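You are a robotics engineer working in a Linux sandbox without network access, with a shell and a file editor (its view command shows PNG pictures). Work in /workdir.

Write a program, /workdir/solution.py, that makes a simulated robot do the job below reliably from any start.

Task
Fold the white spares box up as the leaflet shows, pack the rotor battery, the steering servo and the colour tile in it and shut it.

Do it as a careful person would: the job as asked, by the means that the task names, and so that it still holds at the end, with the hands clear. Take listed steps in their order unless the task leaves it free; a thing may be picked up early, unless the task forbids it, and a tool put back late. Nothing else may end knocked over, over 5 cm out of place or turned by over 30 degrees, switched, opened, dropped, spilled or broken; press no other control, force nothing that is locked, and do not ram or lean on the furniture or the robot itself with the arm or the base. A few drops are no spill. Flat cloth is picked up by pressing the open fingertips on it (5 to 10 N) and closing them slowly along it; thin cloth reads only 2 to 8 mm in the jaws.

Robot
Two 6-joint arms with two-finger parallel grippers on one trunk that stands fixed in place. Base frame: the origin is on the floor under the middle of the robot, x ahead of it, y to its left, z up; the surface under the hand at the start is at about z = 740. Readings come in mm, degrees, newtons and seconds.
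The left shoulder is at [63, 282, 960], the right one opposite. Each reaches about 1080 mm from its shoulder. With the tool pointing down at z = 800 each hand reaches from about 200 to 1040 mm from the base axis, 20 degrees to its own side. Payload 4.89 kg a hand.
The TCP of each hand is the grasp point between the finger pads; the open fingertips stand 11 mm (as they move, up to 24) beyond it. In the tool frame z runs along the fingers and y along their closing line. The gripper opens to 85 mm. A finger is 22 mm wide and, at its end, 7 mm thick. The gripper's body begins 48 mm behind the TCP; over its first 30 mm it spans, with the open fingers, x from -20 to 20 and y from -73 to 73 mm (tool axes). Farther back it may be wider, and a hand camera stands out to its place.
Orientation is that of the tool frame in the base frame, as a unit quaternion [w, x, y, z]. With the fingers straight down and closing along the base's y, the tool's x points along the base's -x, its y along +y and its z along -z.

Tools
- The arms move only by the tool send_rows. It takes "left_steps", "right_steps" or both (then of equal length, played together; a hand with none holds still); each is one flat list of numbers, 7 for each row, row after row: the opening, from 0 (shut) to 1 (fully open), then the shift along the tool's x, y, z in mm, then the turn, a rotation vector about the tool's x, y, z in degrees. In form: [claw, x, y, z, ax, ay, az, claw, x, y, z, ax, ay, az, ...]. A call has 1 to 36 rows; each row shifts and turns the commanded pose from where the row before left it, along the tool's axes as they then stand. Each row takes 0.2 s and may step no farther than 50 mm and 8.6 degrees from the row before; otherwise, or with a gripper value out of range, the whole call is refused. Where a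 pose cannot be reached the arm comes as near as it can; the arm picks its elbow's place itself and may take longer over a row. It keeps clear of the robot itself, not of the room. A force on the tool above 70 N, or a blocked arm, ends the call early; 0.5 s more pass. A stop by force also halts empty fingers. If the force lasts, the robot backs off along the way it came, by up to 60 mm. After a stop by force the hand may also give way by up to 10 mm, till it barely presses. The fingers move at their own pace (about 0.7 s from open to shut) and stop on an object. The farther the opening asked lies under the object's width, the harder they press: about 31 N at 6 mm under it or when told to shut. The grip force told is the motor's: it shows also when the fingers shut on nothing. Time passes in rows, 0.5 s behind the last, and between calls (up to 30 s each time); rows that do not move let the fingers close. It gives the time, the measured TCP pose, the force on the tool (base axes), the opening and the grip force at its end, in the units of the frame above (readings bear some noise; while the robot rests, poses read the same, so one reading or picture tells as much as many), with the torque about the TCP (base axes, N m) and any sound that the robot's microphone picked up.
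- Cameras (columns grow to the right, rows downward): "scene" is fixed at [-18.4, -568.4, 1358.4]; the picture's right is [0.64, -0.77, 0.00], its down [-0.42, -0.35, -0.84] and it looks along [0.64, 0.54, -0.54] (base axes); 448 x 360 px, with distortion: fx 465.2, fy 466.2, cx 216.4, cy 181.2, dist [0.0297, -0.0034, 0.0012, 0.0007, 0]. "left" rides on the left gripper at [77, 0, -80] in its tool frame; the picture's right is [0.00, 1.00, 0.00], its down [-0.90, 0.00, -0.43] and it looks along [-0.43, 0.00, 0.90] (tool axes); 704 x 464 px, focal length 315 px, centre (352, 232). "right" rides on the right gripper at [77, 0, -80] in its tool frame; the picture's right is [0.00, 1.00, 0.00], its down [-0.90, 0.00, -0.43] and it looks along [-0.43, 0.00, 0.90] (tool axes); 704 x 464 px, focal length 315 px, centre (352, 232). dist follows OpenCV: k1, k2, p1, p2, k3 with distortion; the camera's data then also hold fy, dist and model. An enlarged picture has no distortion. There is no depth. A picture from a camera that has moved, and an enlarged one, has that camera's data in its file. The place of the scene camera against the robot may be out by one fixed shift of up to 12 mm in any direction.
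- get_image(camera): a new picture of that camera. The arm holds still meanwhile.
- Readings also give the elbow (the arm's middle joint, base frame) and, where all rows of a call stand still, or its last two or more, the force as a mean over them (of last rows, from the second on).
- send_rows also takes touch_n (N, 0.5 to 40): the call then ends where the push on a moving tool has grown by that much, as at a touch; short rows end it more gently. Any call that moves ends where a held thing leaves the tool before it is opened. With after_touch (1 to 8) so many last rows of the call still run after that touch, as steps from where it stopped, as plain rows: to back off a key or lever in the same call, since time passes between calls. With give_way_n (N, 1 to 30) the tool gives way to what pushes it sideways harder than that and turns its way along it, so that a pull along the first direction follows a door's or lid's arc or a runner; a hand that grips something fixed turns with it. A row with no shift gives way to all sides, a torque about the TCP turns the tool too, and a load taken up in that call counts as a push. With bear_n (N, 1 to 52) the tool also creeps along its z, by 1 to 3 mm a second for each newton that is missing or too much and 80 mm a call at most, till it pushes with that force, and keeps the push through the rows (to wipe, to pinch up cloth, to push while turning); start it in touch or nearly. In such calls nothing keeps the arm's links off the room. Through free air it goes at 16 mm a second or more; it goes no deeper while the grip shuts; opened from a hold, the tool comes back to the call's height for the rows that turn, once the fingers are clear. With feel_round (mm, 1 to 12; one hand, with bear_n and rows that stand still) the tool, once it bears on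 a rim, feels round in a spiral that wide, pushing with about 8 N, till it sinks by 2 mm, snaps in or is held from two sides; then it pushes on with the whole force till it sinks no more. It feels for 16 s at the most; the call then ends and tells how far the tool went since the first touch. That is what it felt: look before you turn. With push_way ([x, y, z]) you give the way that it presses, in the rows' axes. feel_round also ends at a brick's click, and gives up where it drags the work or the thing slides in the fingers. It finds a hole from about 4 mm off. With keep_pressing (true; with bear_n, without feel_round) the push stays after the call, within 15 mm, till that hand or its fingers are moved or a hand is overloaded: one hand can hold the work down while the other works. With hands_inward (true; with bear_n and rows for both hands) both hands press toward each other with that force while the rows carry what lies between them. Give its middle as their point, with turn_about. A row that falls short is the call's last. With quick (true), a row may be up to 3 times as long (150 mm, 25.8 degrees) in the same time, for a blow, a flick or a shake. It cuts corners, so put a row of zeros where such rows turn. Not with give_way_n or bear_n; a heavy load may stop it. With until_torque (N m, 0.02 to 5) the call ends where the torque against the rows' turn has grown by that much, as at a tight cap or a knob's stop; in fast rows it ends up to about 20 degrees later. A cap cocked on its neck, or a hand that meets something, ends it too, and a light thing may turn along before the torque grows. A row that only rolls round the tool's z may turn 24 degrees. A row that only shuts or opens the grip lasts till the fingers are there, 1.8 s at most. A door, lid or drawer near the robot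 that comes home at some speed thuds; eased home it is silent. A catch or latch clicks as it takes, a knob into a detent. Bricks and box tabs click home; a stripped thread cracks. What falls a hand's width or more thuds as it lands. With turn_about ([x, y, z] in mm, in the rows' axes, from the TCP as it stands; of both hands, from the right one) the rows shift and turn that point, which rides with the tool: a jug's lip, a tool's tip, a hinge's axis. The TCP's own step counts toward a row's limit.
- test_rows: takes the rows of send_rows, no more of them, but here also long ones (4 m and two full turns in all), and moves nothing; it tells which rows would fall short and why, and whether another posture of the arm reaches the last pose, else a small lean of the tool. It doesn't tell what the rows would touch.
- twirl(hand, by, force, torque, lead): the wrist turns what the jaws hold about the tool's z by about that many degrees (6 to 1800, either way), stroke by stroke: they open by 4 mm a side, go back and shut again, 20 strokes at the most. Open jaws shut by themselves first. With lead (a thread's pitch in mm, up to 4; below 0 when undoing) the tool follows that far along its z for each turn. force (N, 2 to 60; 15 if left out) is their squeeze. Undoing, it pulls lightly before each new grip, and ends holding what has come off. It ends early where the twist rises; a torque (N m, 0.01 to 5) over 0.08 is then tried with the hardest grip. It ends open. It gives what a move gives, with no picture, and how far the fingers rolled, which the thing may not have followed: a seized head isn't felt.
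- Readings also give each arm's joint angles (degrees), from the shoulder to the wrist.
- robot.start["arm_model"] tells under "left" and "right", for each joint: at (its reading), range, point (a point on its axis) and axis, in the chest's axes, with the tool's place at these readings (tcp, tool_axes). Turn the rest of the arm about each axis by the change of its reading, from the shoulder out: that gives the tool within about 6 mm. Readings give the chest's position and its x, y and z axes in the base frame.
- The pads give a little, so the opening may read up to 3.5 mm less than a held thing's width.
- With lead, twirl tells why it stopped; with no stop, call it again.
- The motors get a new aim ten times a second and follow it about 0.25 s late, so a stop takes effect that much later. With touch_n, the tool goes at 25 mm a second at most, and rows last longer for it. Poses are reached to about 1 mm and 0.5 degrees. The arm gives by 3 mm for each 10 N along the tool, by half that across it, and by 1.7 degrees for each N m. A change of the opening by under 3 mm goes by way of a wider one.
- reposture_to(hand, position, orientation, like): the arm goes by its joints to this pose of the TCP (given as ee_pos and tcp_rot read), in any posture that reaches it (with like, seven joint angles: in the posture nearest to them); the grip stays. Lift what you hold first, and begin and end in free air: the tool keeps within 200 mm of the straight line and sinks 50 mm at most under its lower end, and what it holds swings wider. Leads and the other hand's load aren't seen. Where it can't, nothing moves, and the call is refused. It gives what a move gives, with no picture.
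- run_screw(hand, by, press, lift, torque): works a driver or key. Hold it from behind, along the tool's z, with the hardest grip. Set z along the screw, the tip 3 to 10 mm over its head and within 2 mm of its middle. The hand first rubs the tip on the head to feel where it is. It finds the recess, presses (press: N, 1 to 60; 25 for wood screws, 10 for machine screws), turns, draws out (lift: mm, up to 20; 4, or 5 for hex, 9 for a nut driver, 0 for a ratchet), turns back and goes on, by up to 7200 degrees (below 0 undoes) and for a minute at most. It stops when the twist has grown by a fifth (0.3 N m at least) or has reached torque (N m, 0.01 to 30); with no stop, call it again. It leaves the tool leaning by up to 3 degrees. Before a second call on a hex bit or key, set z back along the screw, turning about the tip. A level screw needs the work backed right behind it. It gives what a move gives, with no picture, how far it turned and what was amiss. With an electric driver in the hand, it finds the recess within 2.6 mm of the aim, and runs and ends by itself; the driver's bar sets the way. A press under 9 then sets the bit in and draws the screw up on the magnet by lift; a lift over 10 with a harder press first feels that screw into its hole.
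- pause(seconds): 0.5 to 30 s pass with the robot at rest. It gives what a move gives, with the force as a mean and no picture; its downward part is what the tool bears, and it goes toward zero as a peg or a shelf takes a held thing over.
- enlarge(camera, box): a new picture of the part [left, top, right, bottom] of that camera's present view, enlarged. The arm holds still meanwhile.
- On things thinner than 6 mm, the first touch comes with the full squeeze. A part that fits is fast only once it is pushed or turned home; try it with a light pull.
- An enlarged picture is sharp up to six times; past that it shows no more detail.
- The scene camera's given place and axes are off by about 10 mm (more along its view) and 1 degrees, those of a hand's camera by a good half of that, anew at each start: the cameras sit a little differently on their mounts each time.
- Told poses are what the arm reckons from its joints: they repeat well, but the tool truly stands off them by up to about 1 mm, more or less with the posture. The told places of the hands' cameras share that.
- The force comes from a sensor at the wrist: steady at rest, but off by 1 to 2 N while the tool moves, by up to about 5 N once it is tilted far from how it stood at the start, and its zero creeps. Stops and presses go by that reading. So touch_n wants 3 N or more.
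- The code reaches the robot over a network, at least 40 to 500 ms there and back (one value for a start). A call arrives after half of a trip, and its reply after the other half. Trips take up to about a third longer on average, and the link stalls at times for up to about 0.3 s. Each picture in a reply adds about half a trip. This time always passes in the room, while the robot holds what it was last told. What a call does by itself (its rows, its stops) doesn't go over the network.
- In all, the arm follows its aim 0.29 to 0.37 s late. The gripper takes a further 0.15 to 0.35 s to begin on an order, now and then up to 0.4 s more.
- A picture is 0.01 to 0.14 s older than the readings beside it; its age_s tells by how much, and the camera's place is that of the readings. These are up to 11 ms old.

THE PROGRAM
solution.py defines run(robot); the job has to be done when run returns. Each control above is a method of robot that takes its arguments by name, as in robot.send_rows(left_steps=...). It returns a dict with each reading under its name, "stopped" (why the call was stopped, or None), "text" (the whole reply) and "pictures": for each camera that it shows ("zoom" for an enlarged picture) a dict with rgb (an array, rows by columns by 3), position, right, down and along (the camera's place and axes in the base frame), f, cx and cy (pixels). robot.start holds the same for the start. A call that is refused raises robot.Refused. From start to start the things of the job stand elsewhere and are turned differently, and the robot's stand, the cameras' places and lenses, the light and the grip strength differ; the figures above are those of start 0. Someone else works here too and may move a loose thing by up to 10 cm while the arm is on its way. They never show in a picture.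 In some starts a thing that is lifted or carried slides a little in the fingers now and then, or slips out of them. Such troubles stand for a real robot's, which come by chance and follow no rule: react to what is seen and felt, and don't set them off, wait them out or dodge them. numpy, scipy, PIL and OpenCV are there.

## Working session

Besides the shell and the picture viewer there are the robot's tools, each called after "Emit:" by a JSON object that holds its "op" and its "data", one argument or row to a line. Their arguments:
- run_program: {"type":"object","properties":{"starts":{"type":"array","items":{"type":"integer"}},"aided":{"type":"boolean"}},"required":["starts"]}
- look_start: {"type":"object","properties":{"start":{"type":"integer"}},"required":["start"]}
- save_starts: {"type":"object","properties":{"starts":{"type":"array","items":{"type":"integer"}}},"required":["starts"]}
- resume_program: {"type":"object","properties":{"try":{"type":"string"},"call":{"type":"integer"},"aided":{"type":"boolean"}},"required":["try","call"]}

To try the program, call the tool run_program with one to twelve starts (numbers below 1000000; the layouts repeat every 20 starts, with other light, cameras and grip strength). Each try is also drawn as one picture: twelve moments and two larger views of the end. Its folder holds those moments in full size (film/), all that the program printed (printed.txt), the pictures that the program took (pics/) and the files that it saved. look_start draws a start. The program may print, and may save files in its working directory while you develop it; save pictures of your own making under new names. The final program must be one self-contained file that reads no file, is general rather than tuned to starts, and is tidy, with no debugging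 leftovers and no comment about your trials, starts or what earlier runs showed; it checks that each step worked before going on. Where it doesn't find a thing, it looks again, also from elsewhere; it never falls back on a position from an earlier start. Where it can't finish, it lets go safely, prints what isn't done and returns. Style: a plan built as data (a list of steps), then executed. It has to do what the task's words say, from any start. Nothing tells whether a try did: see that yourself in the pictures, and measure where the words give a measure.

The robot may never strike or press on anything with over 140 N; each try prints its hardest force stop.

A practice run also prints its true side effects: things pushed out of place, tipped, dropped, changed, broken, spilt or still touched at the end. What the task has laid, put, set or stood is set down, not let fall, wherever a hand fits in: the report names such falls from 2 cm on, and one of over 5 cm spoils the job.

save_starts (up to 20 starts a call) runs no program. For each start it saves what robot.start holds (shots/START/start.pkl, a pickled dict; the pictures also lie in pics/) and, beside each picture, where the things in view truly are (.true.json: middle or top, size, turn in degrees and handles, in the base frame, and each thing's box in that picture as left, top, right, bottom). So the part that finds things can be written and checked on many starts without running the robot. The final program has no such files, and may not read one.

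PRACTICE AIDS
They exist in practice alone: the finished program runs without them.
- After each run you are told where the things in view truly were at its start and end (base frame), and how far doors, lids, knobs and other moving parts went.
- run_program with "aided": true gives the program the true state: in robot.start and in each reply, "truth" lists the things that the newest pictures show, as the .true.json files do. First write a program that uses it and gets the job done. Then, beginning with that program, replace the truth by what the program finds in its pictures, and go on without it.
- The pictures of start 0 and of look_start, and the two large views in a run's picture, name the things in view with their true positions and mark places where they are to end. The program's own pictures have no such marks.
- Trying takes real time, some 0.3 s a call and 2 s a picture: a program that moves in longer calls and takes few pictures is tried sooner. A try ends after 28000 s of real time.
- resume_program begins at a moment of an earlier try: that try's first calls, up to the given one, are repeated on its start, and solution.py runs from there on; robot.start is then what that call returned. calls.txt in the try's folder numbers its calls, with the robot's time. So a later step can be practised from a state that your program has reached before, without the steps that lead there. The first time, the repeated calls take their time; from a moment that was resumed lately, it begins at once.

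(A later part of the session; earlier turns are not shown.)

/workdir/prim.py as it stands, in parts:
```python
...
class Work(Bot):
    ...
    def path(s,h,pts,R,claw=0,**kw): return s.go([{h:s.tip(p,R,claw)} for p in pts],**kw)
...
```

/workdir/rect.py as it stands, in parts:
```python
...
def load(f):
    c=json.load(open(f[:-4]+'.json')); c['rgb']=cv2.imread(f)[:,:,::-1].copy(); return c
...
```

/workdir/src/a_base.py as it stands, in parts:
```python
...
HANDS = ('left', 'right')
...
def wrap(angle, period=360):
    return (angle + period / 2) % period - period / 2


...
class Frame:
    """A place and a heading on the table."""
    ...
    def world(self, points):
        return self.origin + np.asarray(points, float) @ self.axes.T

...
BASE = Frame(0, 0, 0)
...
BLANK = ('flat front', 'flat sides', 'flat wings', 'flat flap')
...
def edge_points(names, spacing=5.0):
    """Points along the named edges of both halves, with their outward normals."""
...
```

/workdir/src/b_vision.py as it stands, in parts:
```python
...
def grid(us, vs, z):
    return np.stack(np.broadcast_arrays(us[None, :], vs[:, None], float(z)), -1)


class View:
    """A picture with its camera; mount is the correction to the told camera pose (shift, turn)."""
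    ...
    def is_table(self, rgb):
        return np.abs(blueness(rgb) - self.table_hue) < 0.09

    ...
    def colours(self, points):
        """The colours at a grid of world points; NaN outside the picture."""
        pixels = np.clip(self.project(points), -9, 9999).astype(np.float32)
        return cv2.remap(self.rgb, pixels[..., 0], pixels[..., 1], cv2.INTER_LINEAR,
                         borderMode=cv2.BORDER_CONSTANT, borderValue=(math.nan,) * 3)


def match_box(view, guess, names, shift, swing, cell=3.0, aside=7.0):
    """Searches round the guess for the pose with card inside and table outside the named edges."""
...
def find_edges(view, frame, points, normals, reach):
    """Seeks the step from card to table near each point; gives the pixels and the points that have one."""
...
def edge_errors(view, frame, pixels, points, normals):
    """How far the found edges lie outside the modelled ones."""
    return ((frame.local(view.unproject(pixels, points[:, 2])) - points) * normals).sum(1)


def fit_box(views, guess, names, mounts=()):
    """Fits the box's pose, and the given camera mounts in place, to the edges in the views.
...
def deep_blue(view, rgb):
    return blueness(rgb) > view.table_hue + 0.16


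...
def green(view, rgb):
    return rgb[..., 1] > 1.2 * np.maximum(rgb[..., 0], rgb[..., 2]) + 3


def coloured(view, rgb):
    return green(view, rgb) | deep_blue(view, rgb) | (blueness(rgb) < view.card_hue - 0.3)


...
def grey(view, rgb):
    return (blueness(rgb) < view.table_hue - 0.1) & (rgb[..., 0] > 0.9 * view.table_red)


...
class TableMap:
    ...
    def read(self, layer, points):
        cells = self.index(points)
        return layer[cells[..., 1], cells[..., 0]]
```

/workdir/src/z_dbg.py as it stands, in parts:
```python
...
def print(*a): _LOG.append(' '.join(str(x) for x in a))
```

```bash
cd /workdir; ls runs | tail -12; ls runs/036_start22 runs/036_start22/pics; cat runs/036_start22/log.txt | cut -c1-200 | head -60; cat v/cal.py; cat rect.py; cat mont.py
```

```text
029_start5
030_start3
031_start3
032_start3
033_start3
034_start3
035_start3
036_start20
036_start22
036_start27
036_start29
036_start30
runs/036_start22:
calls.txt
film
film.png
log.txt
pics
poses.pkl
printed.txt
solution.py
state0.pkl

runs/036_start22/pics:
000_left.json
000_left.png
000_right.json
000_right.png
000_scene.json
000_scene.png
001_scene.json
001_scene.png
005_left.json
005_left.png
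007_left.json
007_left.png
010_left.json
010_left.png
012_left.json
012_left.png
016_right.json
016_right.png
018_right.json
018_right.png
021_right.json
021_right.png
023_right.json
023_right.png
024_scene.json
024_scene.png
027_left.json
027_left.png
030_left.json
030_left.png
033_left.json
033_left.png
035_left.json
035_left.png
039_right.json
039_right.png
041_right.json
041_right.png
044_right.json
044_right.png
046_right.json
046_right.png
== 0 find the blank and the spares (after call 0)
  #2 t=2  |r [ -40.7 -399.5  269.3] F[-0.1  0.5 -0.7] o85 
  #3 t=5  |l [-23.5 -20.5 239. ] F[-0.   0.4  0. ] o85 
  #5 t=8  |l [ -0.7 -53.1 238.7] F[-0.1  0.4 -0.1] o85 
  #7 t=14  |l [  0.1  72.9 238.6] F[-0.2 -0.6 -0.1] o85 
  #9 t=16  |l [-12.9 239.6 258.9] F[-0.3 -0.9 -0.1] o85 
  #11 t=18  |l [-40.2 329.7 269.2] F[ 0.1 -0.9 -0.2] o85 
  #12 t=20  |r [-23.4 -70.1 238.4] F[-0.6 -0.3  0. ] o85 
  #14 t=24  |r [  0.2 -36.4 238.5] F[-0.1 -0.6 -0.1] o85 
  #16 t=29  |r [  -0.3 -193.1  238.5] F[ 0.1  0.2 -0.2] o85 
  #18 t=32  |r [ -13.5 -320.3  258.3] F[ 0.   0.  -0.5] o85 
find the blank and the spares: the pictures of the blank do not agree
  #21 t=33  |r [ -40.6 -399.4  269.2] F[0.  0.8 0.4] o85 
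  #22 t=36  |l [-23.7 -21.3 238.7] F[0.5 0.1 0. ] o85 
  #24 t=39  |l [  0.2 -52.1 238.7] F[0.6 0.  0.4] o85 
  #26 t=44  |l [  0.4  73.7 238.9] F[ 0.3 -0.3  0.4] o85 
  #28 t=47  |l [-12.9 240.6 258.3] F[-0.3 -0.3  0.5] o85 
  #30 t=49  |l [-39.3 330.8 268.8] F[ 0.3 -0.2  0.3] o85 
  #31 t=51  |r [-23.8 -69.3 238. ] F[-0.4 -0.6  0.1] o85 
  #33 t=54  |r [  0.4 -37.7 239.3] F[-0.6 -0.4  0.1] o85 
  #35 t=59  |r [   0.9 -193.5  238.4] F[0.1 0.5 0. ] o85 
  #37 t=62  |r [ -12.4 -320.3  257. ] F[ 0.2 -0.5 -0.3] o85 
find the blank and the spares: the pictures of the blank do not agree
END at step 0 {'RS': 0, 'LS': 0, 'RF': 0, 'LF': 0, 'RB': 0, 'LB': 0, 'FW': 0, 'WT': 0, 'IW': 0, 'BW': 0, 'LID': 0, 'FL': 0, 'RW': 0, 'LW': 0}
import sys,glob,json; sys.path.insert(0,'.')
exec(open('src/a_base.py').read()+open('src/b_vision.py').read())
from rect import load
np.set_printoptions(precision=2,suppress=True,linewidth=170)
def truth(s):
    for t in json.load(open(f'shots/{s}/pics/000_scene.true.json'))['things']:
        if t['name']=='white spares box': return Frame(*t['centre'][:2],wrap(t['yaw']+180))
ALL=sum(FLAT_EDGES.values(),[])
P,N=edge_points(ALL)
def calib(views,f0,log=False):
    x=np.r_[f0.x,f0.y,f0.yaw,np.zeros(6)]
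    def put(x):
        for v in views: v.mount=x[3:]
        return Frame(*x[:3])
    for reach in(14,7,3,2):
        f=put(x); E=[find_edges(v,f,P,N,reach) for v in views]
        def res(x):
            f=put(x)
            return np.concatenate([edge_errors(v,f,P[k],N[k],px) for v,(px,k) in zip(views,E)]+[x[3:6]/10,x[6:]])
        x=least_squares(res,x,loss='soft_l1' if reach>5 else 'cauchy',f_scale=reach/5).x
    f=put(x)
    R=[]
    for v,(px,k) in zip(views,E):
        r=np.full(len(P),np.nan); r[k]=edge_errors(v,f,P[k],N[k],px); R.append(r)
    return f,x[3:],np.array(R)
if __name__=='__main__':
  RR=[]
  for s in(5,7,10,11,15,8):
    for h in HANDS:
        fs=[f for f in sorted(glob.glob(f'runs/028_start{s}/pics/*_{h}.png'))][1:6]
        V_=[View(load(f)) for f in fs]
        f,m,R=calib(V_,truth(s)); RR.append(R)
        print(s,h,truth(s),f,m,np.isfinite(R).sum(1),np.nanmedian(np.abs(R),1))
        f,m,R=calib([V_[i] for i in(1,2,3)],truth(s)); print('                        3v',f,m)
  RR=np.vstack(RR); i=0
  for e in ALL:
    p,n=edge_points([e]); k=len(p)//2
    a=np.nanmedian(RR[:,i:i+k],0); b=np.nanmedian(RR[:,i+k:i+2*k],0); i+=2*k
    print(e,a[[0,k//2,-1]],b[[0,k//2,-1]])
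import json,numpy as np,cv2
def load(f):
    c=json.load(open(f[:-4]+'.json')); c['rgb']=cv2.imread(f)[:,:,::-1].copy(); return c
def proj(c,P):
    d=P-np.array(c['position']); z=d@np.array(c['along'])
    x=d@np.array(c['right'])/z;y=d@np.array(c['down'])/z
    if 'dist' in c:
        k1,k2,p1,p2,k3=c['dist'];r2=x*x+y*y;k=1+k1*r2+k2*r2*r2
        x,y=x*k+2*p1*x*y+p2*(r2+2*x*x),y*k+p1*(r2+2*y*y)+2*p2*x*y
    return np.stack([c['cx']+c['f']*x,c['cy']+c.get('fy',c['f'])*y],-1)
def rect(c,o,yaw,ur,vr,z,s):
    u=np.arange(ur[1],ur[0],-1/s);v=np.arange(vr[1],vr[0],-1/s)
    V,U=np.meshgrid(v,u);a=np.radians(yaw)
    P=np.stack([o[0]+U*np.cos(a)-V*np.sin(a),o[1]+U*np.sin(a)+V*np.cos(a),0*U+z],-1)
    p=proj(c,P).astype(np.float32)-0.5
    return cv2.remap(c['rgb'],p[...,0],p[...,1],cv2.INTER_CUBIC)
if __name__=='__main__':
    a=rect(load('runs/004_start3/pics/002_left.png'),(553,43.6),0.7,(-160,160),(-40,190),743,3)
    b=rect(load('runs/004_start3/pics/008_right.png'),(553,43.6),0.7,(-160,160),(-310,-40),743,3)
    im=np.hstack([a,b]).copy()
    for v in range(-300,190,20):
        x=int((190-v)*3); cv2.line(im,(x,0),(x,8),(255,255,0)); cv2.putText(im,str(v),(x-14,22),0,0.4,(255,255,0))
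    for u in range(-140,160,20):
        y=int((160-u)*3); cv2.line(im,(0,y),(8,y),(255,255,0)); cv2.putText(im,str(u),(10,y+4),0,0.4,(255,255,0))
    cv2.imwrite('v/a.png',im[:,:,::-1])
    for nm,a,v0 in(('a',a,190),('b',b,-40)):
        m=(a[...,0].astype(int)>0.5*(np.percentile(a[...,0],80)+np.percentile(a[...,0],5))).astype(np.uint8)
        cs,_=cv2.findContours(m,cv2.RETR_LIST,cv2.CHAIN_APPROX_NONE)
        for c in cs:
            if len(c)>100:
                p=cv2.approxPolyDP(c,2,True)[:,0]; print(nm,[(round(160-y/3,1),round(v0-x/3,1)) for x,y in p.tolist()])
import sys
from PIL import Image
def mont(files,out,cols,scale=1.0):
    ims=[Image.open(f).convert('RGB') for f in files]
    w=max(i.width for i in ims);h=max(i.height for i in ims)
    w=int(w*scale);h=int(h*scale)
    rows=(len(ims)+cols-1)//cols
    M=Image.new('RGB',(w*cols,h*rows))
    for k,i in enumerate(ims):
        M.paste(i.resize((int(i.width*scale),int(i.height*scale)),Image.LANCZOS),((k%cols)*w,(k//cols)*h))
    M.save(out)
if __name__=='__main__':
    mont(sys.argv[4:],sys.argv[1],int(sys.argv[2]),float(sys.argv[3]))
```

```bash
cd /workdir; p=runs/036_start22/pics; python3 mont.py v/m.png 3 0.62 $p/001_scene.png $p/005_left.png $p/007_left.png $p/010_left.png $p/012_left.png $p/016_right.png $p/018_right.png $p/021_right.png $p/023_right.png
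p=runs/036_start27/pics; ls $p | grep png | tr '\n' ' '; cut -c1-200 runs/036_start27/log.txt | head -50
```

```text
000_left.png 000_right.png 000_scene.png 001_scene.png 005_left.png 007_left.png 010_left.png 012_left.png 016_right.png 018_right.png 021_right.png 023_right.png 027_left.png 029_left.png 033_right.png 036_right.png 039_left.png 042_left.png 045_right.png 048_right.png 049_scene.png 053_left.png 055_left.png 058_left.png 060_left.png 064_right.png 066_right.png 069_right.png 071_right.png 075_left.png 077_left.png 081_right.png 083_right.png 087_left.png 089_left.png 093_right.png 095_right.png == 0 find the blank and the spares (after call 0)
  #2 t=3  |r [ -40.7 -400.1  270.1] F[-0.4  0.5  0. ] o85 
  #3 t=5  |l [-23.1 -20.4 239.5] F[-0.2  0.1  0.1] o85 
  #5 t=8  |l [  0.3 -53.3 239.2] F[-0.2 -0.   0.3] o85 
  #7 t=14  |l [  0.7  72.8 238.6] F[-0.3 -0.9  0. ] o85 
  #9 t=17  |l [-13.4 240.4 258.6] F[-0.6 -0.9  0.3] o85 
  #11 t=18  |l [-40.  329.9 269.8] F[-0.4 -0.5 -0.7] o85 
  #12 t=20  |r [-23.5 -69.4 238.9] F[-0.2  0.1 -0.1] o85 
  #14 t=24  |r [ -0.2 -36.4 239.1] F[-0.2  0.2 -0.3] o85 
  #16 t=29  |r [  -0.2 -192.6  239.3] F[-0.5  0.5  0.1] o85 
  #18 t=32  |r [ -13.4 -319.7  258.2] F[ 0.   0.6 -0.1] o85 
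  #20 t=35  |r [ -40.6 -399.9  269.1] F[0.2 0.5 0. ] o85 
  #21 t=37  |l [ 44.3  79.1 288.7] F[-0.4  0.3 -0.1] o85 
  #23 t=39  |l [243.8  99.2 289.5] F[-0.3 -0.5  0.3] o85 
  #25 t=42  |l [-39.7 329.9 269.4] F[ 0.2 -0.3  0.1] o85 
  #26 t=45  |r [  72.9 -220.   288.6] F[-0.1 -0.1 -0.1] o85 
  #28 t=48  |r [ 271.6 -199.4  289.3] F[-0.3 -0.   0.2] o85 
  #30 t=51  |r [ -40.1 -400.6  270.2] F[-0.2  0.5 -0.5] o85 
  #31 t=52  |l [ 20.7 328.4 288.7] F[-0.3 -0.1 -0.2] o85 
  #33 t=54  |l [219.6 348.  288.7] F[-0.5 -0.4 -0.1] o85 
  #35 t=56  |l [-39.6 330.2 269. ] F[ 0.5 -0.3  0.2] o85 
  #36 t=59  |r [  97.2 -468.   288.2] F[-0.2  0.2 -0.2] o85 
  #38 t=61  |r [ 295.9 -448.6  287.8] F[-0.2  0.2 -0.2] o85 
find the blank and the spares: the colour tile was not to be seen
  #41 t=65  |r [ -40.2 -400.5  270.5] F[-0.2  0.6 -0.5] o85 
  #42 t=67  |l [-22.6 -19.9 238.9] F[ 0.3 -0.2 -0.3] o85 
  #44 t=70  |l [  0.8 -52.8 239.2] F[-0.1 -0.   0.4] o85 
  #46 t=76  |l [  0.7  73.4 239. ] F[ 0.2 -0.5 -0.3] o85 
  #48 t=79  |l [-12.8 239.9 258.4] F[ 0.1 -0.5  0. ] o85 
  #50 t=80  |l [-40.3 329.6 269.6] F[ 0.1 -0.5 -0.2] o85 
  #51 t=83  |r [-23.  -69.7 239.7] F[-0.1 -0.1  0.2] o85 
  #53 t=86  |r [  0.6 -37.2 239.8] F[-0.6 -0.2  0.1] o85 
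  #55 t=91  |r [   0.6 -193.3  239.6] F[0.  0.7 0.1] o85 
  #57 t=94  |r [ -13.1 -320.8  259. ] F[-0.3  0.4  0. ] o85 
  #59 t=97  |r [ -40.1 -399.6  270. ] F[-0.1  0.1 -0.3] o85 
  #60 t=99  |l [ 44.3  79.6 289.1] F[ 0.  -0.2  0. ] o85 
  #62 t=101  |l [244.1  99.2 288.9] F[ 0.1 -0.4 -0.1] o85 
  #64 t=104  |l [-39.6 329.5 269.2] F[ 0.2 -0.6  0.1] o85 
  #65 t=106  |r [  73.3 -219.3  288.9] F[-0.5  0.2  0. ] o85 
  #67 t=108  |r [ 272.7 -200.3  288.9] F[-0.7  0.   0.1] o85 
  #69 t=111  |r [ -40.  -401.   269.4] F[-0.5  0.3 -0.1] o85 
  #70 t=112  |l [ 20.4 328.1 289.2] F[-0.3 -0.2  0.1] o85 
  #72 t=115  |l [219.4 348.3 289. ] F[ 0.3 -0.1 -0.1] o85 
  #74 t=118  |l [-39.2 329.8 269.7] F[ 0.2 -0.4 -0.3] o85 
  #75 t=120  |r [  96.2 -468.5  288.7] F[0.1 0.1 0.1] o85 
  #77 t=122  |r [ 295.8 -450.1  288.6] F[-0.7  0.2 -0.1] o85 
find the blank and the spares: the colour tile was not to be seen
END at step 0 {'RS': 0, 'LS': 0, 'RF': 0, 'LF': 0, 'RB': 0, 'LB': 0, 'FW': 0, 'WT': 0, 'IW': 0, 'BW': 0, 'LID': 0, 'FL': 0, 'RW': 0, 'LW': 0}
```

View /workdir/v/m.png

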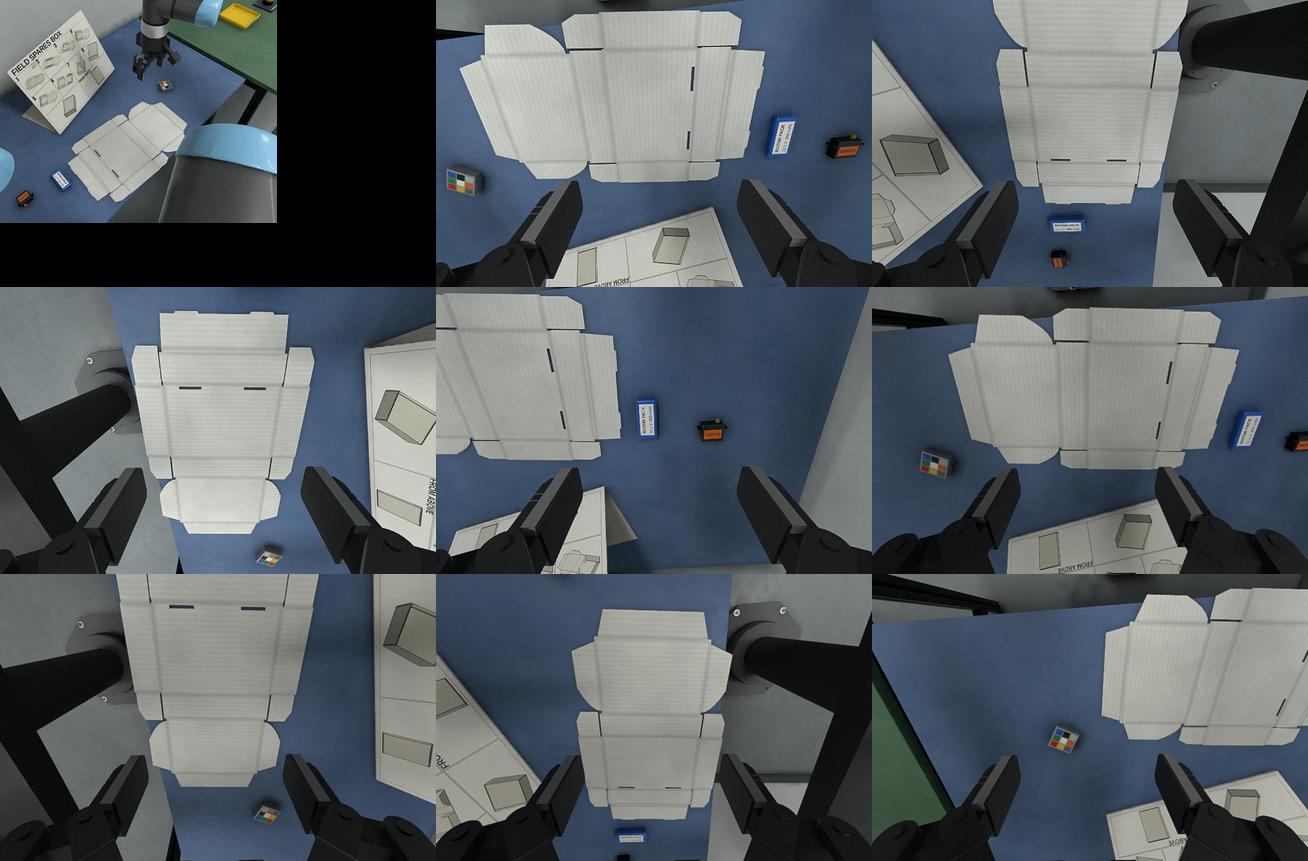

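```bash
cd /workdir; cat > v/t2.py <<'E'
import sys,glob,json; sys.path.insert(0,'.')
exec(open('src/a_base.py').read()+open('src/b_vision.py').read())
from rect import load
np.set_printoptions(precision=2,suppress=True,linewidth=170)
def truth(s):
    for t in json.load(open(f'shots/{s%20}/pics/000_scene.true.json'))['things']:
        if t['name']=='white spares box': return Frame(*t['centre'][:2],wrap(t['yaw']+180))
def show(f): return None if f is None else np.array([f.x,f.y,f.yaw])
if __name__=='__main__':
  for s in (22,29,20,27,30):
    fs=[f for f in sorted(glob.glob(f'runs/036_start{s}/pics/*.png')) if 'scene' not in f and '/000' not in f][:8]
    m={h:np.zeros(6) for h in HANDS}
    views=[View(load(f),m['left' if 'left' in f else 'right']) for f in fs]
    sc=View(load(f'runs/036_start{s}/pics/001_scene.png'))
    score,g=match_box(sc, Frame(550, 0, 0), BLANK, 320, 50, cell=4.0, aside=9.0)
    sc2,g2=match_box(views[0], g, BLANK, 130, 20)
    print(s,show(truth(s)),score,show(g),sc2,show(g2))
    f=fit_box(views,g2,BLANK,list(m.values())); print(show(f),m)
    P,N=edge_points(BLANK)
    for fr in (truth(s),):
        for v,fn in zip(views,fs):
            e=find_edges(v,fr,P,N,4); r=edge_errors(v,fr,*e); a=np.abs(e[2][np.abs(r)<2])
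            print('  ',fn[-14:],len(r),(a[:,0]>.8).sum(),(a[:,1]>.8).sum(),np.median(np.abs(r)).round(2), round(v.table_hue,2),round(v.card_hue,2))
E
python3 v/t2.py
```

```text
22 [527. 102.  -5.] 0.7585661 [526. 128.  -6.] 0.51569957 [523.18 101.15  -4.  ]
None {'left': array([-1.94,  2.36, 11.65, -0.31, -0.14,  0.5 ]), 'right': array([ 2.25,  0.09, -4.71, -0.05,  0.41,  0.46])}
   s/005_left.png 189 98 81 0.97 0.25 -0.01
   s/007_left.png 120 72 48 0.75 0.25 -0.01
   s/010_left.png 187 86 90 1.08 0.24 -0.01
   s/012_left.png 122 73 41 0.62 0.25 -0.01
   /016_right.png 185 86 73 1.11 0.24 -0.02
   /018_right.png 120 58 25 1.76 0.23 -0.02
   /021_right.png 172 55 68 1.52 0.24 -0.02
   /023_right.png 121 62 26 1.35 0.23 -0.02
29 [592. 107.   1.] 0.8312303 [586. 108.   0.] 0.86169845 [589. 108.   2.]
None {'left': array([-2.54, -0.89,  3.42, -0.57, -0.19,  0.93]), 'right': array([-2.33,  0.32,  2.27, -0.4 , -0.73,  0.09])}
   s/005_left.png 234 136 76 1.01 0.2 -0.05
   s/007_left.png 160 100 35 0.96 0.2 -0.05
   s/010_left.png 234 128 87 0.95 0.2 -0.05
   s/012_left.png 152 101 39 0.8 0.21 -0.05
   /016_right.png 230 130 59 1.26 0.21 -0.04
   /019_right.png 168 106 29 1.34 0.2 -0.04
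   /022_right.png 218 93 61 1.48 0.2 -0.04
   /024_right.png 149 93 5 1.22 0.21 -0.04
20 [482.  30.  23.] 0.7711785 [470.  28.  24.] 0.7813087 [486.14  28.62  22.  ]
[482.56  29.49  22.98] {'left': array([-3.3 , -2.58, -0.2 , -0.21,  0.46, -0.1 ]), 'right': array([-1.2 , -1.61,  4.25, -0.34,  0.14,  0.04])}
   s/004_left.png 206 121 85 0.5 0.22 -0.04
   s/007_left.png 134 93 41 0.56 0.21 -0.04
   s/010_left.png 206 121 85 0.43 0.22 -0.04
   s/012_left.png 127 87 40 0.49 0.22 -0.04
   /016_right.png 206 121 85 0.37 0.22 -0.03
   /018_right.png 154 104 50 0.37 0.22 -0.03
   /021_right.png 202 117 85 0.49 0.22 -0.03
   /023_right.png 142 92 50 0.78 0.22 -0.03
27 [409.  69.  -5.] 0.6986137 [398.  92.  -6.] 0.6354532 [411.04  72.53  -6.  ]
[409.94  68.65  -5.53] {'left': array([ -1.86,   1.52, -12.89,   0.01,  -0.02,   0.59]), 'right': array([-1.1 ,  1.77,  2.7 ,  0.35,  0.  , -0.06])}
   s/005_left.png 233 123 83 1.17 0.19 -0.06
   s/007_left.png 159 87 40 1.31 0.2 -0.06
   s/010_left.png 220 108 92 1.03 0.18 -0.06
   s/012_left.png 155 93 36 1.21 0.19 -0.06
   /016_right.png 233 141 92 0.62 0.23 -0.02
   /018_right.png 170 115 50 0.61 0.22 -0.02
   /021_right.png 222 110 92 0.59 0.24 -0.02
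   /023_right.png 155 104 46 0.95 0.23 -0.02
30 [551.   3. -26.] 0.65711117 [550.   4. -24.] 0.53009576 [557.62  13.74 -26.  ]
[551.49   3.26 -26.15] {'left': array([-1.71, -7.56, 11.29, -0.97, -0.66, -0.34]), 'right': array([ 2.32, -2.03, -4.23,  0.2 , -0.76,  0.02])}
   s/004_left.png 192 116 56 0.52 0.21 -0.04
   s/007_left.png 144 98 42 0.81 0.22 -0.04
   s/010_left.png 190 114 73 0.72 0.21 -0.04
   s/012_left.png 114 68 4 1.07 0.21 -0.04
   /016_right.png 194 116 78 0.3 0.22 -0.03
   /019_right.png 130 97 33 0.32 0.22 -0.03
   /022_right.png 182 104 78 0.33 0.22 -0.03
   /024_right.png 124 84 36 0.76 0.22 -0.03
```

```bash
cd /workdir; cat > v/t3.py <<'E'
exec(open('v/t2.py').read().split("if __name__")[0])
_fe=find_edges; last=[]
def find_edges(v,fr,*a):
    e=_fe(v,fr,*a); last.append((v,fr,e)); return e
for s in (22,29):
    fs=[f for f in sorted(glob.glob(f'runs/036_start{s}/pics/*.png')) if 'scene' not in f and '/000' not in f][:8]
    m={h:np.zeros(6) for h in HANDS}
    views=[View(load(f),m['left' if 'left' in f else 'right']) for f in fs]
    f=fit_box(views,truth(s),BLANK,list(m.values())); print(show(f),m)
    for (v,fr,e),fn in zip(last[-8:],fs):
            r=edge_errors(v,fr,*e); a=np.abs(e[2][np.abs(r)<2])
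            print('  ',fn[-14:],show(fr),len(r),(a[:,0]>.8).sum(),(a[:,1]>.8).sum(),np.median(np.abs(r)).round(2), v.picture.get('age_s'))
    P,N=edge_points(BLANK)
    for (v,fr,e),fn in zip(last[-8:],fs):
        e=_fe(v,fr,P,N,12); r=edge_errors(v,fr,*e)
        out=[]
        for nm,sel in (('front',(e[2][:,1]>.8)&(e[1][:,1]>160)),('ear+',(e[2][:,1]>.8)&(e[1][:,1]<160)),('flap',(e[2][:,1]<-.8)&(e[1][:,1]<-280)),('far',e[2][:,0]>.8),('near',e[2][:,0]<-.8)):
            out.append(f'{nm} {sel.sum()} {np.median(r[sel]) if sel.any() else 0:.1f}')
        print('     ',*out,sep=' | ')
E
python3 v/t3.py; cat runs/036_start22/pics/023_right.json
```

```text
None {'left': array([-1.94,  2.36, 11.65, -0.31, -0.14,  0.5 ]), 'right': array([ 2.25,  0.09, -4.71, -0.05,  0.41,  0.46])}
   s/005_left.png [526.65 100.57  -5.44] 189 99 90 0.31 0.1
   s/007_left.png [526.65 100.57  -5.44] 121 73 48 0.42 0.096
   s/010_left.png [526.65 100.57  -5.44] 186 97 89 0.29 0.094
   s/012_left.png [526.65 100.57  -5.44] 122 77 0 0.81 0.103
   /016_right.png [526.65 100.57  -5.44] 185 95 90 0.19 0.091
   /018_right.png [526.65 100.57  -5.44] 120 73 47 0.32 0.077
   /021_right.png [526.65 100.57  -5.44] 171 81 90 0.66 0.104
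   /023_right.png [526.65 100.57  -5.44] 126 72 53 0.41 0.09
      | front 30 -0.3 | ear+ 12 0.1 | flap 30 -0.3 | far 71 0.5 | near 17 -0.1
      | front 30 0.2 | ear+ 12 0.4 | flap 0 0.0 | far 55 0.5 | near 17 0.0
      | front 30 0.4 | ear+ 12 0.6 | flap 30 -0.1 | far 71 0.1 | near 26 -0.1
      | front 30 2.5 | ear+ 12 2.5 | flap 0 0.0 | far 58 0.1 | near 10 0.9
      | front 30 -0.2 | ear+ 12 0.2 | flap 30 -0.0 | far 66 0.0 | near 29 0.7
      | front 0 0.0 | ear+ 0 0.0 | flap 30 0.6 | far 60 0.1 | near 13 0.3
      | front 30 -0.1 | ear+ 12 -0.7 | flap 30 0.2 | far 58 -0.8 | near 24 1.5
      | front 0 0.0 | ear+ 5 -1.9 | flap 30 0.3 | far 64 0.4 | near 7 -0.0
None {'left': array([-2.52, -0.88,  3.42, -0.57, -0.19,  0.93]), 'right': array([-2.33,  0.32,  2.26, -0.4 , -0.73,  0.09])}
   s/005_left.png [592.39 105.56   0.42] 234 142 91 0.3 0.053
   s/007_left.png [592.39 105.56   0.42] 160 112 48 0.3 0.047
   s/010_left.png [592.39 105.56   0.42] 234 142 92 0.27 0.055
   s/012_left.png [592.39 105.56   0.42] 151 106 4 0.63 0.049
   /016_right.png [592.39 105.56   0.42] 231 139 92 0.28 0.049
   /019_right.png [592.39 105.56   0.42] 168 118 50 0.22 0.023
   /022_right.png [592.39 105.56   0.42] 217 125 92 0.46 0.03
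   /024_right.png [592.39 105.56   0.42] 152 102 50 0.73 0.044
      | front 30 -0.3 | ear+ 12 0.0 | flap 30 -1.4 | far 71 0.2 | near 71 -0.2
      | front 30 0.1 | ear+ 12 0.3 | flap 0 0.0 | far 56 0.4 | near 56 -0.3
      | front 30 0.4 | ear+ 12 0.8 | flap 30 -0.2 | far 71 0.2 | near 71 0.1
      | front 30 2.3 | ear+ 12 2.5 | flap 0 0.0 | far 60 0.4 | near 18 0.7
      | front 30 -1.0 | ear+ 12 -0.7 | flap 30 -0.1 | far 68 -0.1 | near 68 0.3
      | front 0 0.0 | ear+ 0 0.0 | flap 30 0.6 | far 59 0.0 | near 59 0.3
      | front 30 -0.8 | ear+ 12 -0.8 | flap 30 0.1 | far 54 -0.3 | near 71 0.7
      | front 0 0.0 | ear+ 0 0.0 | flap 30 1.3 | far 64 0.5 | near 20 -0.7
{"position": [409.7, -212.5, 1088.8], "right": [0.0697, 0.9975, 0.0022], "down": [0.8982, -0.0638, 0.4349], "along": [0.434, -0.0284, -0.9004], "f": 315.1, "cx": 352.0, "cy": 232.0, "age_s": 0.09}
```

```bash
cd /workdir; p=runs/036_start27/pics; python3 mont.py v/m.png 3 0.62 $p/001_scene.png $p/016_right.png $p/018_right.png $p/021_right.png $p/023_right.png $p/045_right.png
```

```text
(no output)
```

View /workdir/v/m.png

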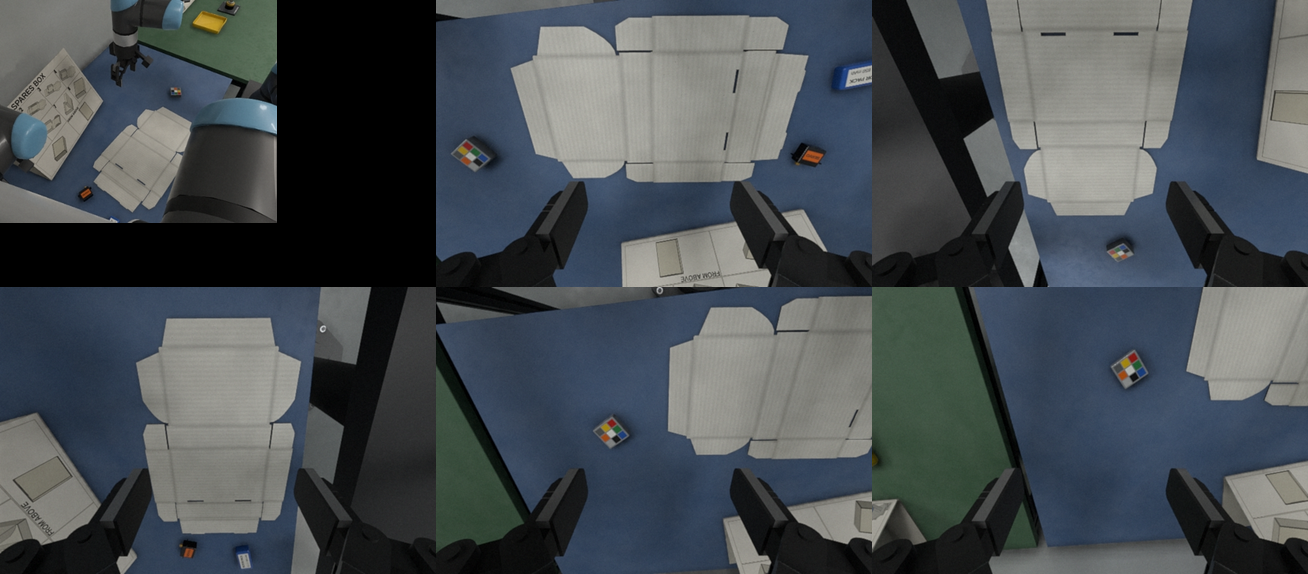

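```bash
cd /workdir; cat > v/t4.py <<'E'
exec(open('v/t2.py').read().split("if __name__")[0])
rows=[]
for f,c in (('runs/036_start27/pics/023_right.png',(443,-335)),('runs/036_start27/pics/016_right.png',(443,-335)),('runs/036_start27/pics/045_right.png',(443,-335))):
    v=View(load(f)); xs,ys=(np.arange(k-45,k+45.) for k in c)
    rgb=v.colours(BASE.world(grid(xs,ys,18)))
    ims=[np.nan_to_num(rgb).astype(np.uint8)]+[np.repeat(m[...,None],3,2).astype(np.uint8)*255 for m in (coloured(v,rgb),green(v,rgb),deep_blue(v,rgb),grey(v,rgb),~v.is_table(rgb))]
    rows.append(np.hstack(ims)); print(v.table_hue,v.card_hue,v.table_red)
cv2.imwrite('v/m.png',cv2.resize(np.vstack(rows),None,fx=2.4,fy=2.4,interpolation=cv2.INTER_NEAREST)[...,::-1])
E
python3 v/t4.py
```

```text
0.23076923 -0.022508038 52.0
0.23076923 -0.022222223 56.0
0.23404256 -0.02173913 54.0
```

View /workdir/v/m.png

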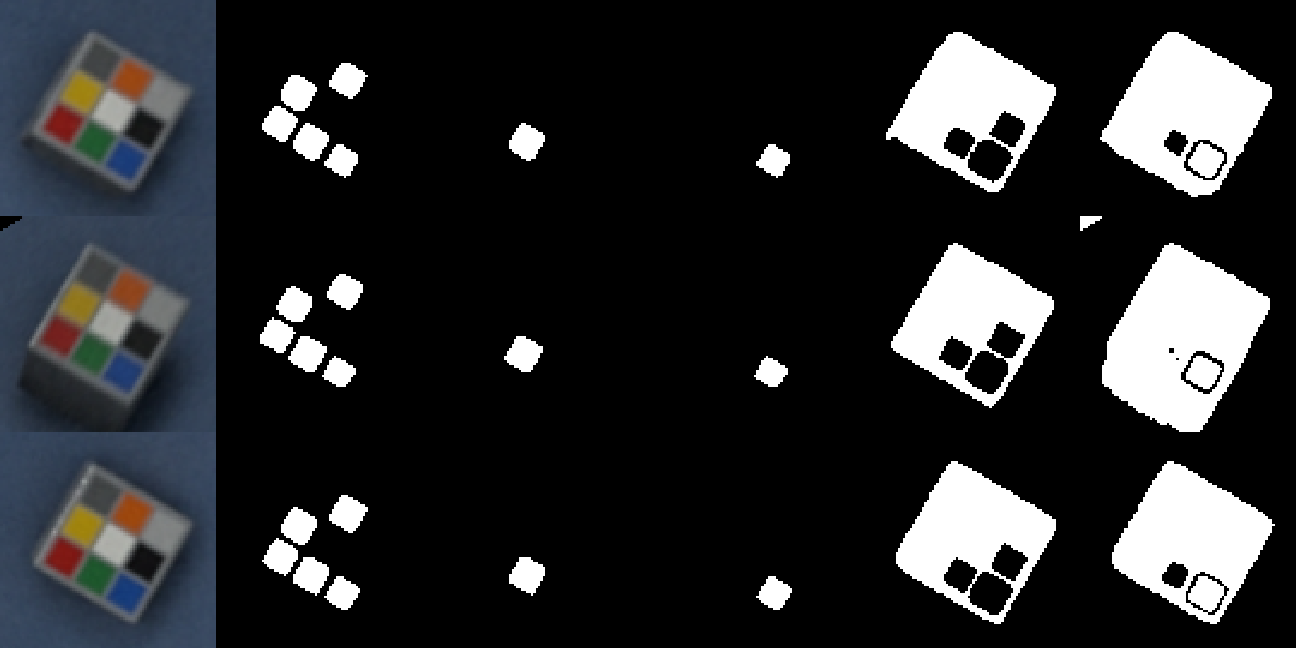

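```bash
cd /workdir; grep -n "" runs/036_start30/log.txt | sed -n '/== 10/,/== 12/p' | cut -c1-150 | head -90; grep -n "" runs/036_start30/log.txt | sed -n '/== 17/,$p' | cut -c1-150; ls runs/036_start30/pics | grep png | tr '\n' ' '
```

```text
172:== 10 fold the far wing up (after call 163)
173:  #164 t=372  |r [ -1.7 -24.9  20.5] F[-0.5  1.6  1.4] o51 stopped in row 3 (right hand): the held thing left the tool; the commanded pose is now 
174:  #165 t=374  |r [ -1.7 -25.  109. ] F[0.1 1.5 1. ] o51 
175:  #166 t=377  |r [ -13.4 -270.4  207.9] F[ 0.   0.7 -0.3] o85 
176:  look 2.3 box558.4,7.4,-5.3 err[ 1.5  0.8 -0.7] 
177:  #168 t=382  |l [  -0.1 -147.8   63.4] F[0.1 0.6 0.7] o51 
178:  #169 t=385  |l [  -0.4 -148.3   12.8] F[0.3 0.6 0.5] o51 
179:  #170 t=387  |l [  -0.2 -148.3    6.6] F[0.2 0.4 1.5] o51 stopped in row 7 (left hand): the force on the tool changed by as much as was asked; th
180:  #171 t=389  |l [   0.8 -148.3    5.9] F[-5.2  3.9 31.8] o53 
181:  #172 t=391  |r [ -13.3 -270.5  208.9] F[ 0.7  0.7 -0.2] o85 
182:  look 1.7 box559.6,7.3,-5.6 err[ 0.3  0.7 -0.4] 
183:  spare colour tile [  96.8 -369.5] 68 err [-0.   2.3] -1
184:  #174 t=395  |r [ 147.4 -203.7   28.7] F[ 0.2  0.  -0.2] o0 
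185:  #175 t=397  |r [ 147.3 -203.9    3.9] F[0.3 0.2 0.3] o0 
186:  #176 t=399  |r [ 147.5 -203.7   -1.2] F[ 1.3 -0.1  1.5] o0 stopped in row 6 (right hand): the force on the tool changed by as much as was asked;
187:  #177 t=401  |r [ 141.3 -202.9   -1.2] F[ 9.  -0.2 -0.1] o0 
188:  #178 t=402  |r [ 141.3 -203.    -0.9] F[11.3  2.3 -0.2] o0 
189:  #179 t=403  |r [ 141.3 -203.    -0.4] F[12.4  0.4 -0.2] o0 
190:  #180 t=404  |r [ 141.2 -203.    -0.3] F[15.8  0.9 -0.3] o0 
191:  #181 t=408 LW=35 |r [ 134.4 -203.4   21.1] F[13.4 -0.5  2.5] o0 
192:  #182 t=410 LW=13 |r [ 146.5 -202.9   -1. ] F[ 0.1 -0.3 -0.3] o0 
193:  #183 t=415 LW=94 |r [ 101.8 -203.1   31. ] F[ 4.7  0.4 -0.6] o0 
194:  #184 t=416  |l [   0.2 -148.6    6. ] F[-4.7  2.8 34.1] o54 |r [ 101.7 -203.1   31. ] F[ 4.2  0.2 -0.2] o0 
195:  #185 t=418 LW=50 |r [ 119.  -202.9  109.7] F[ 0.3  0.5 -0.8] o0 
196:  #186 t=421  |r [ 153.4 -269.1  208.5] F[ 0.4 -0.2 -0.1] o85 
197:  angle None
198:fold the far wing up: it stands at None degrees
199:  #188 t=423  |l [  -0.2 -148.6   14.6] F[ 1.4  1.1 -0.1] o51 stopped in row 3 (left hand): the held thing left the tool; the commanded pose is no
200:  #189 t=424  |l [  -0.5 -147.8  110.1] F[0.1 0.7 0.5] o51 
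201:  #190 t=428  |l [ -0.  -29.2 199.1] F[ 0.5  0.8 -0.2] o51 
202:  #191 t=430  |r [ -14.5 -269.9  209.7] F[ 1.8  0.5 -0.9] o85 
203:  look 1.8 box558.4,7.2,-5.3 err[ 1.6  1.  -0.7] 
204:  #193 t=434  |l [   0.5 -148.4   63. ] F[0.6 0.6 0.8] o51 
205:  #194 t=437  |l [   0.8 -148.2   13.1] F[0.5 0.9 0.4] o51 
206:  #195 t=440  |l [   0.8 -148.1    6.7] F[0.1 1.  1.3] o51 stopped in row 8 (left hand): the force on the tool changed by as much as was asked; th
207:  #196 t=441  |l [   1.8 -148.2    6.1] F[-4.   3.3 32. ] o54 
208:  #197 t=442  |r [ -13.2 -269.6  209.6] F[ 1.2  0.5 -0.1] o85 
209:  look 1.7 box559.5,7.2,-5.6 err[ 0.4  0.8 -0.4] 
210:  spare colour tile [  96.6 -369.2] 66 err [-0.1  1.8] 1
211:  #199 t=446  |r [ 146.8 -202.7   28.6] F[ 0.8 -0.  -0.2] o0 
212:  #200 t=448  |r [ 146.5 -203.1    3.6] F[ 0.7  0.6 -0.4] o0 
213:  #201 t=450  |r [ 146.5 -203.    -1.2] F[ 1.2 -0.1  1.5] o0 stopped in row 6 (right hand): the force on the tool changed by as much as was asked;
214:  #202 t=452  |r [ 139.7 -202.8   -1.2] F[ 1.9 -0.2  1.1] o0 
215:  #203 t=453  |r [ 137.4 -202.9   -1.3] F[1.5 0.2 1.4] o0 
216:  #204 t=454  |r [ 134.8 -203.1   -1.2] F[1.4 0.2 1.3] o0 
217:  #205 t=456  |r [ 132.7 -203.4   -1.3] F[1.5 1.2 1.1] o0 
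218:  #206 t=457  |r [ 130.  -203.    -1.2] F[0.7 0.8 1.4] o0 
219:  #207 t=458 LW=52 |r [ 127.5 -202.6   -1.1] F[ 2.6 -0.7  1.2] o0 
220:  #208 t=459 LW=57 |r [ 125.  -202.7   -1.1] F[ 2.5 -0.7  1.8] o0 
221:  #209 t=461 LW=50 |r [ 147.4 -202.2   -0.2] F[0.5 0.4 0. ] o0 
222:  #210 t=466 LW=94 |r [ 102.  -203.1   30.9] F[3.9 0.2 1. ] o0 
223:  #211 t=467  |l [   1.7 -148.4    6. ] F[-3.9  2.4 34.4] o54 |r [ 102.  -203.1   30.9] F[ 3.9 -0.   1.1] o0 
224:  #212 t=469 LW=53 |r [ 119.9 -203.8  110. ] F[ 0.8 -0.2 -0.2] o0 
225:  #213 t=471  |r [ 154.5 -270.5  209.4] F[ 0.3  0.2 -0.4] o85 
226:  angle 51.0
227:== 11 fold the near wing up (after call 214)
228:  #215 t=474  |r [ -12.9 -269.9  209.1] F[0.5 0.4 0.2] o85 
229:  look 0.4 box559.8,7.3,-5.6 err[ 0.1  0.7 -0.4] 
230:  spare colour tile [  96.2 -368.9] 67 err [-0.3  1.3] -0
231:  #217 t=477  |r [-146.7 -202.8   28.5] F[0.9 0.7 0.1] o0 
232:  #218 t=479  |r [-146.6 -202.8    4.1] F[0.  0.8 0. ] o0 
233:  #219 t=481  |r [-146.9 -203.2   -0.8] F[0.2 0.8 0.1] o0 stopped in row 7 (right hand): the force on the tool changed by as much as was asked; th
234:  #220 t=483  |r [-142.2 -202.5   -0.7] F[-8.6  1.2  3.1] o0 
235:  #221 t=484  |r [-142.1 -202.5   -0.7] F[-11.7   1.5   4.5] o0 
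236:  #222 t=485  |r [-141.6 -202.7   -0.6] F[-14.3   0.3   4.8] o0 
237:  #223 t=489 RW=31 |r [-135.3 -203.4   19.3] F[-12.2  -0.6   2.2] o0 
238:  #224 t=491 RW=10 |r [-147.  -202.4   -0.7] F[ 0.4  0.2 -0.1] o0 
239:  #225 t=495 RW=93 |r [-101.6 -202.3   31.5] F[-3.6  0.9  0.6] o0 
240:  #226 t=497  |l [   2.3 -148.8    5.7] F[-1.5  3.3 33.6] o54 |r [-101.5 -202.3   31.5] F[-3.5  1.1  0.9] o0 
241:  #227 t=499 RW=49 |r [-120.8 -202.4  110.4] F[ 0.1  0.5 -0.6] o0 
242:  #228 t=501  |r [ -30.7 -269.7  209.3] F[ 0.7 -0.  -0.3] o85 
243:  angle 54.0
244:== 12 fold the flap up (after call 229)
347:== 17 shut the lid with its wings and flap inside (after call 323)
348:  #324 t=732  |l [-13.   60.6 239. ] F[0.6 0.8 0.4] o85 
349:  look 0.2 box562.2,9.5,-5.4 err[ 0.9 -1.4  0.4] 
350:  angle None
351:  #326 t=735  |l [-40.  330.5 270. ] F[0.4 0.6 0.4] o85 
352:  #327 t=738  |r [  0.1  12.9 126.3] F[ 0.5 -0.1 -0.4] o0 
353:  #328 t=746  |r [ 0.1 28.9 44.3] F[ 0.2  0.7 -0.3] o0 
354:  #329 t=748  |l [-39.9 330.3 269.6] F[ 0.4 -0.2  0.2] o85 |r [ 0.1 28.9 44.3] F[0.4 0.9 0.3] o0 
355:  #330 t=750  |r [ -0.3  28.6 200.2] F[0.2 0.9 0.1] o0 
356:  #331 t=756  |l [-39.9 330.3 269.6] F[0.7 0.2 0.1] o85 |r [ -0.2  28.7 199.9] F[0.3 0.7 0.1] o0 
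357:  #332 t=759  |r [-92.9  -1.  208.9] F[1.  0.7 0.3] o85 
358:shut the lid with its wings and flap inside: the back wall is not up
359:  #334 t=763  |r [ -40.1 -401.4  268.8] F[0.4 0.5 0.1] o85 
360:  #335 t=766  |l [-12.9  59.9 238.7] F[0.2 0.6 0.1] o85 
361:  look 0.1 box562.2,9.4,-5.4 err[ 0.9 -1.4  0.4] 
362:  angle None
363:  #337 t=768  |l [-40.8 330.5 270. ] F[ 0.1  0.6 -0.6] o85 
364:  #338 t=772  |r [  0.1  13.5 125.7] F[-0.1  0.2  0.9] o0 
365:  #339 t=780  |r [-0.3 29.  43.4] F[0.7 1.1 0.1] o0 
366:  #340 t=782  |l [-40.5 330.2 269.9] F[ 0.4  0.2 -0.1] o85 |r [-0.3 28.9 43.4] F[0.7 0.6 0.2] o0 
367:  #341 t=784  |r [ -0.1  29.4 200.2] F[ 0.3  0.2 -0.5] o0 
368:  #342 t=790  |l [-40.5 330.2 269.9] F[0.1 0.1 0. ] o85 |r [ -0.3  29.3 200.2] F[ 0.2  0.1 -0.1] o0 
369:  #343 t=793  |r [-93.1  -0.1 208.4] F[ 0.8 -0.   0.7] o85 
370:shut the lid with its wings and flap inside: the back wall is not up
371:END at step 17 {'RS': 89, 'LS': 89, 'RF': 90, 'LF': 90, 'RB': 86, 'LB': 86, 'FW': 89, 'WT': 91, 'IW': 88, 'BW': 45, 'LID': 8, 'FL': 99, 'RW': 49, 
000_left.png 000_right.png 000_scene.png 001_scene.png 004_left.png 007_left.png 010_left.png 012_left.png 016_right.png 019_right.png 022_right.png 024_right.png 041_right.png 057_right.png 059_right.png 067_right.png 086_right.png 088_right.png 105_right.png 107_right.png 114_right.png 117_right.png 124_right.png 129_left.png 136_left.png 143_left.png 145_left.png 152_left.png 154_left.png 169_left.png 200_left.png 204_right.png 211_right.png 226_right.png 232_right.png 238_right.png 255_right.png 258_right.png 272_right.png 274_right.png 289_right.png 294_right.png 301_right.png 318_right.png 325_left.png 327_left.png 329_left.png 338_left.png 341_left.png 343_left.png 345_left.png 354_left.png 356_left.png 360_right.png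 362_right.png 372_left.png 374_left.png 383_right.png 386_left.png 395_right.png 
```

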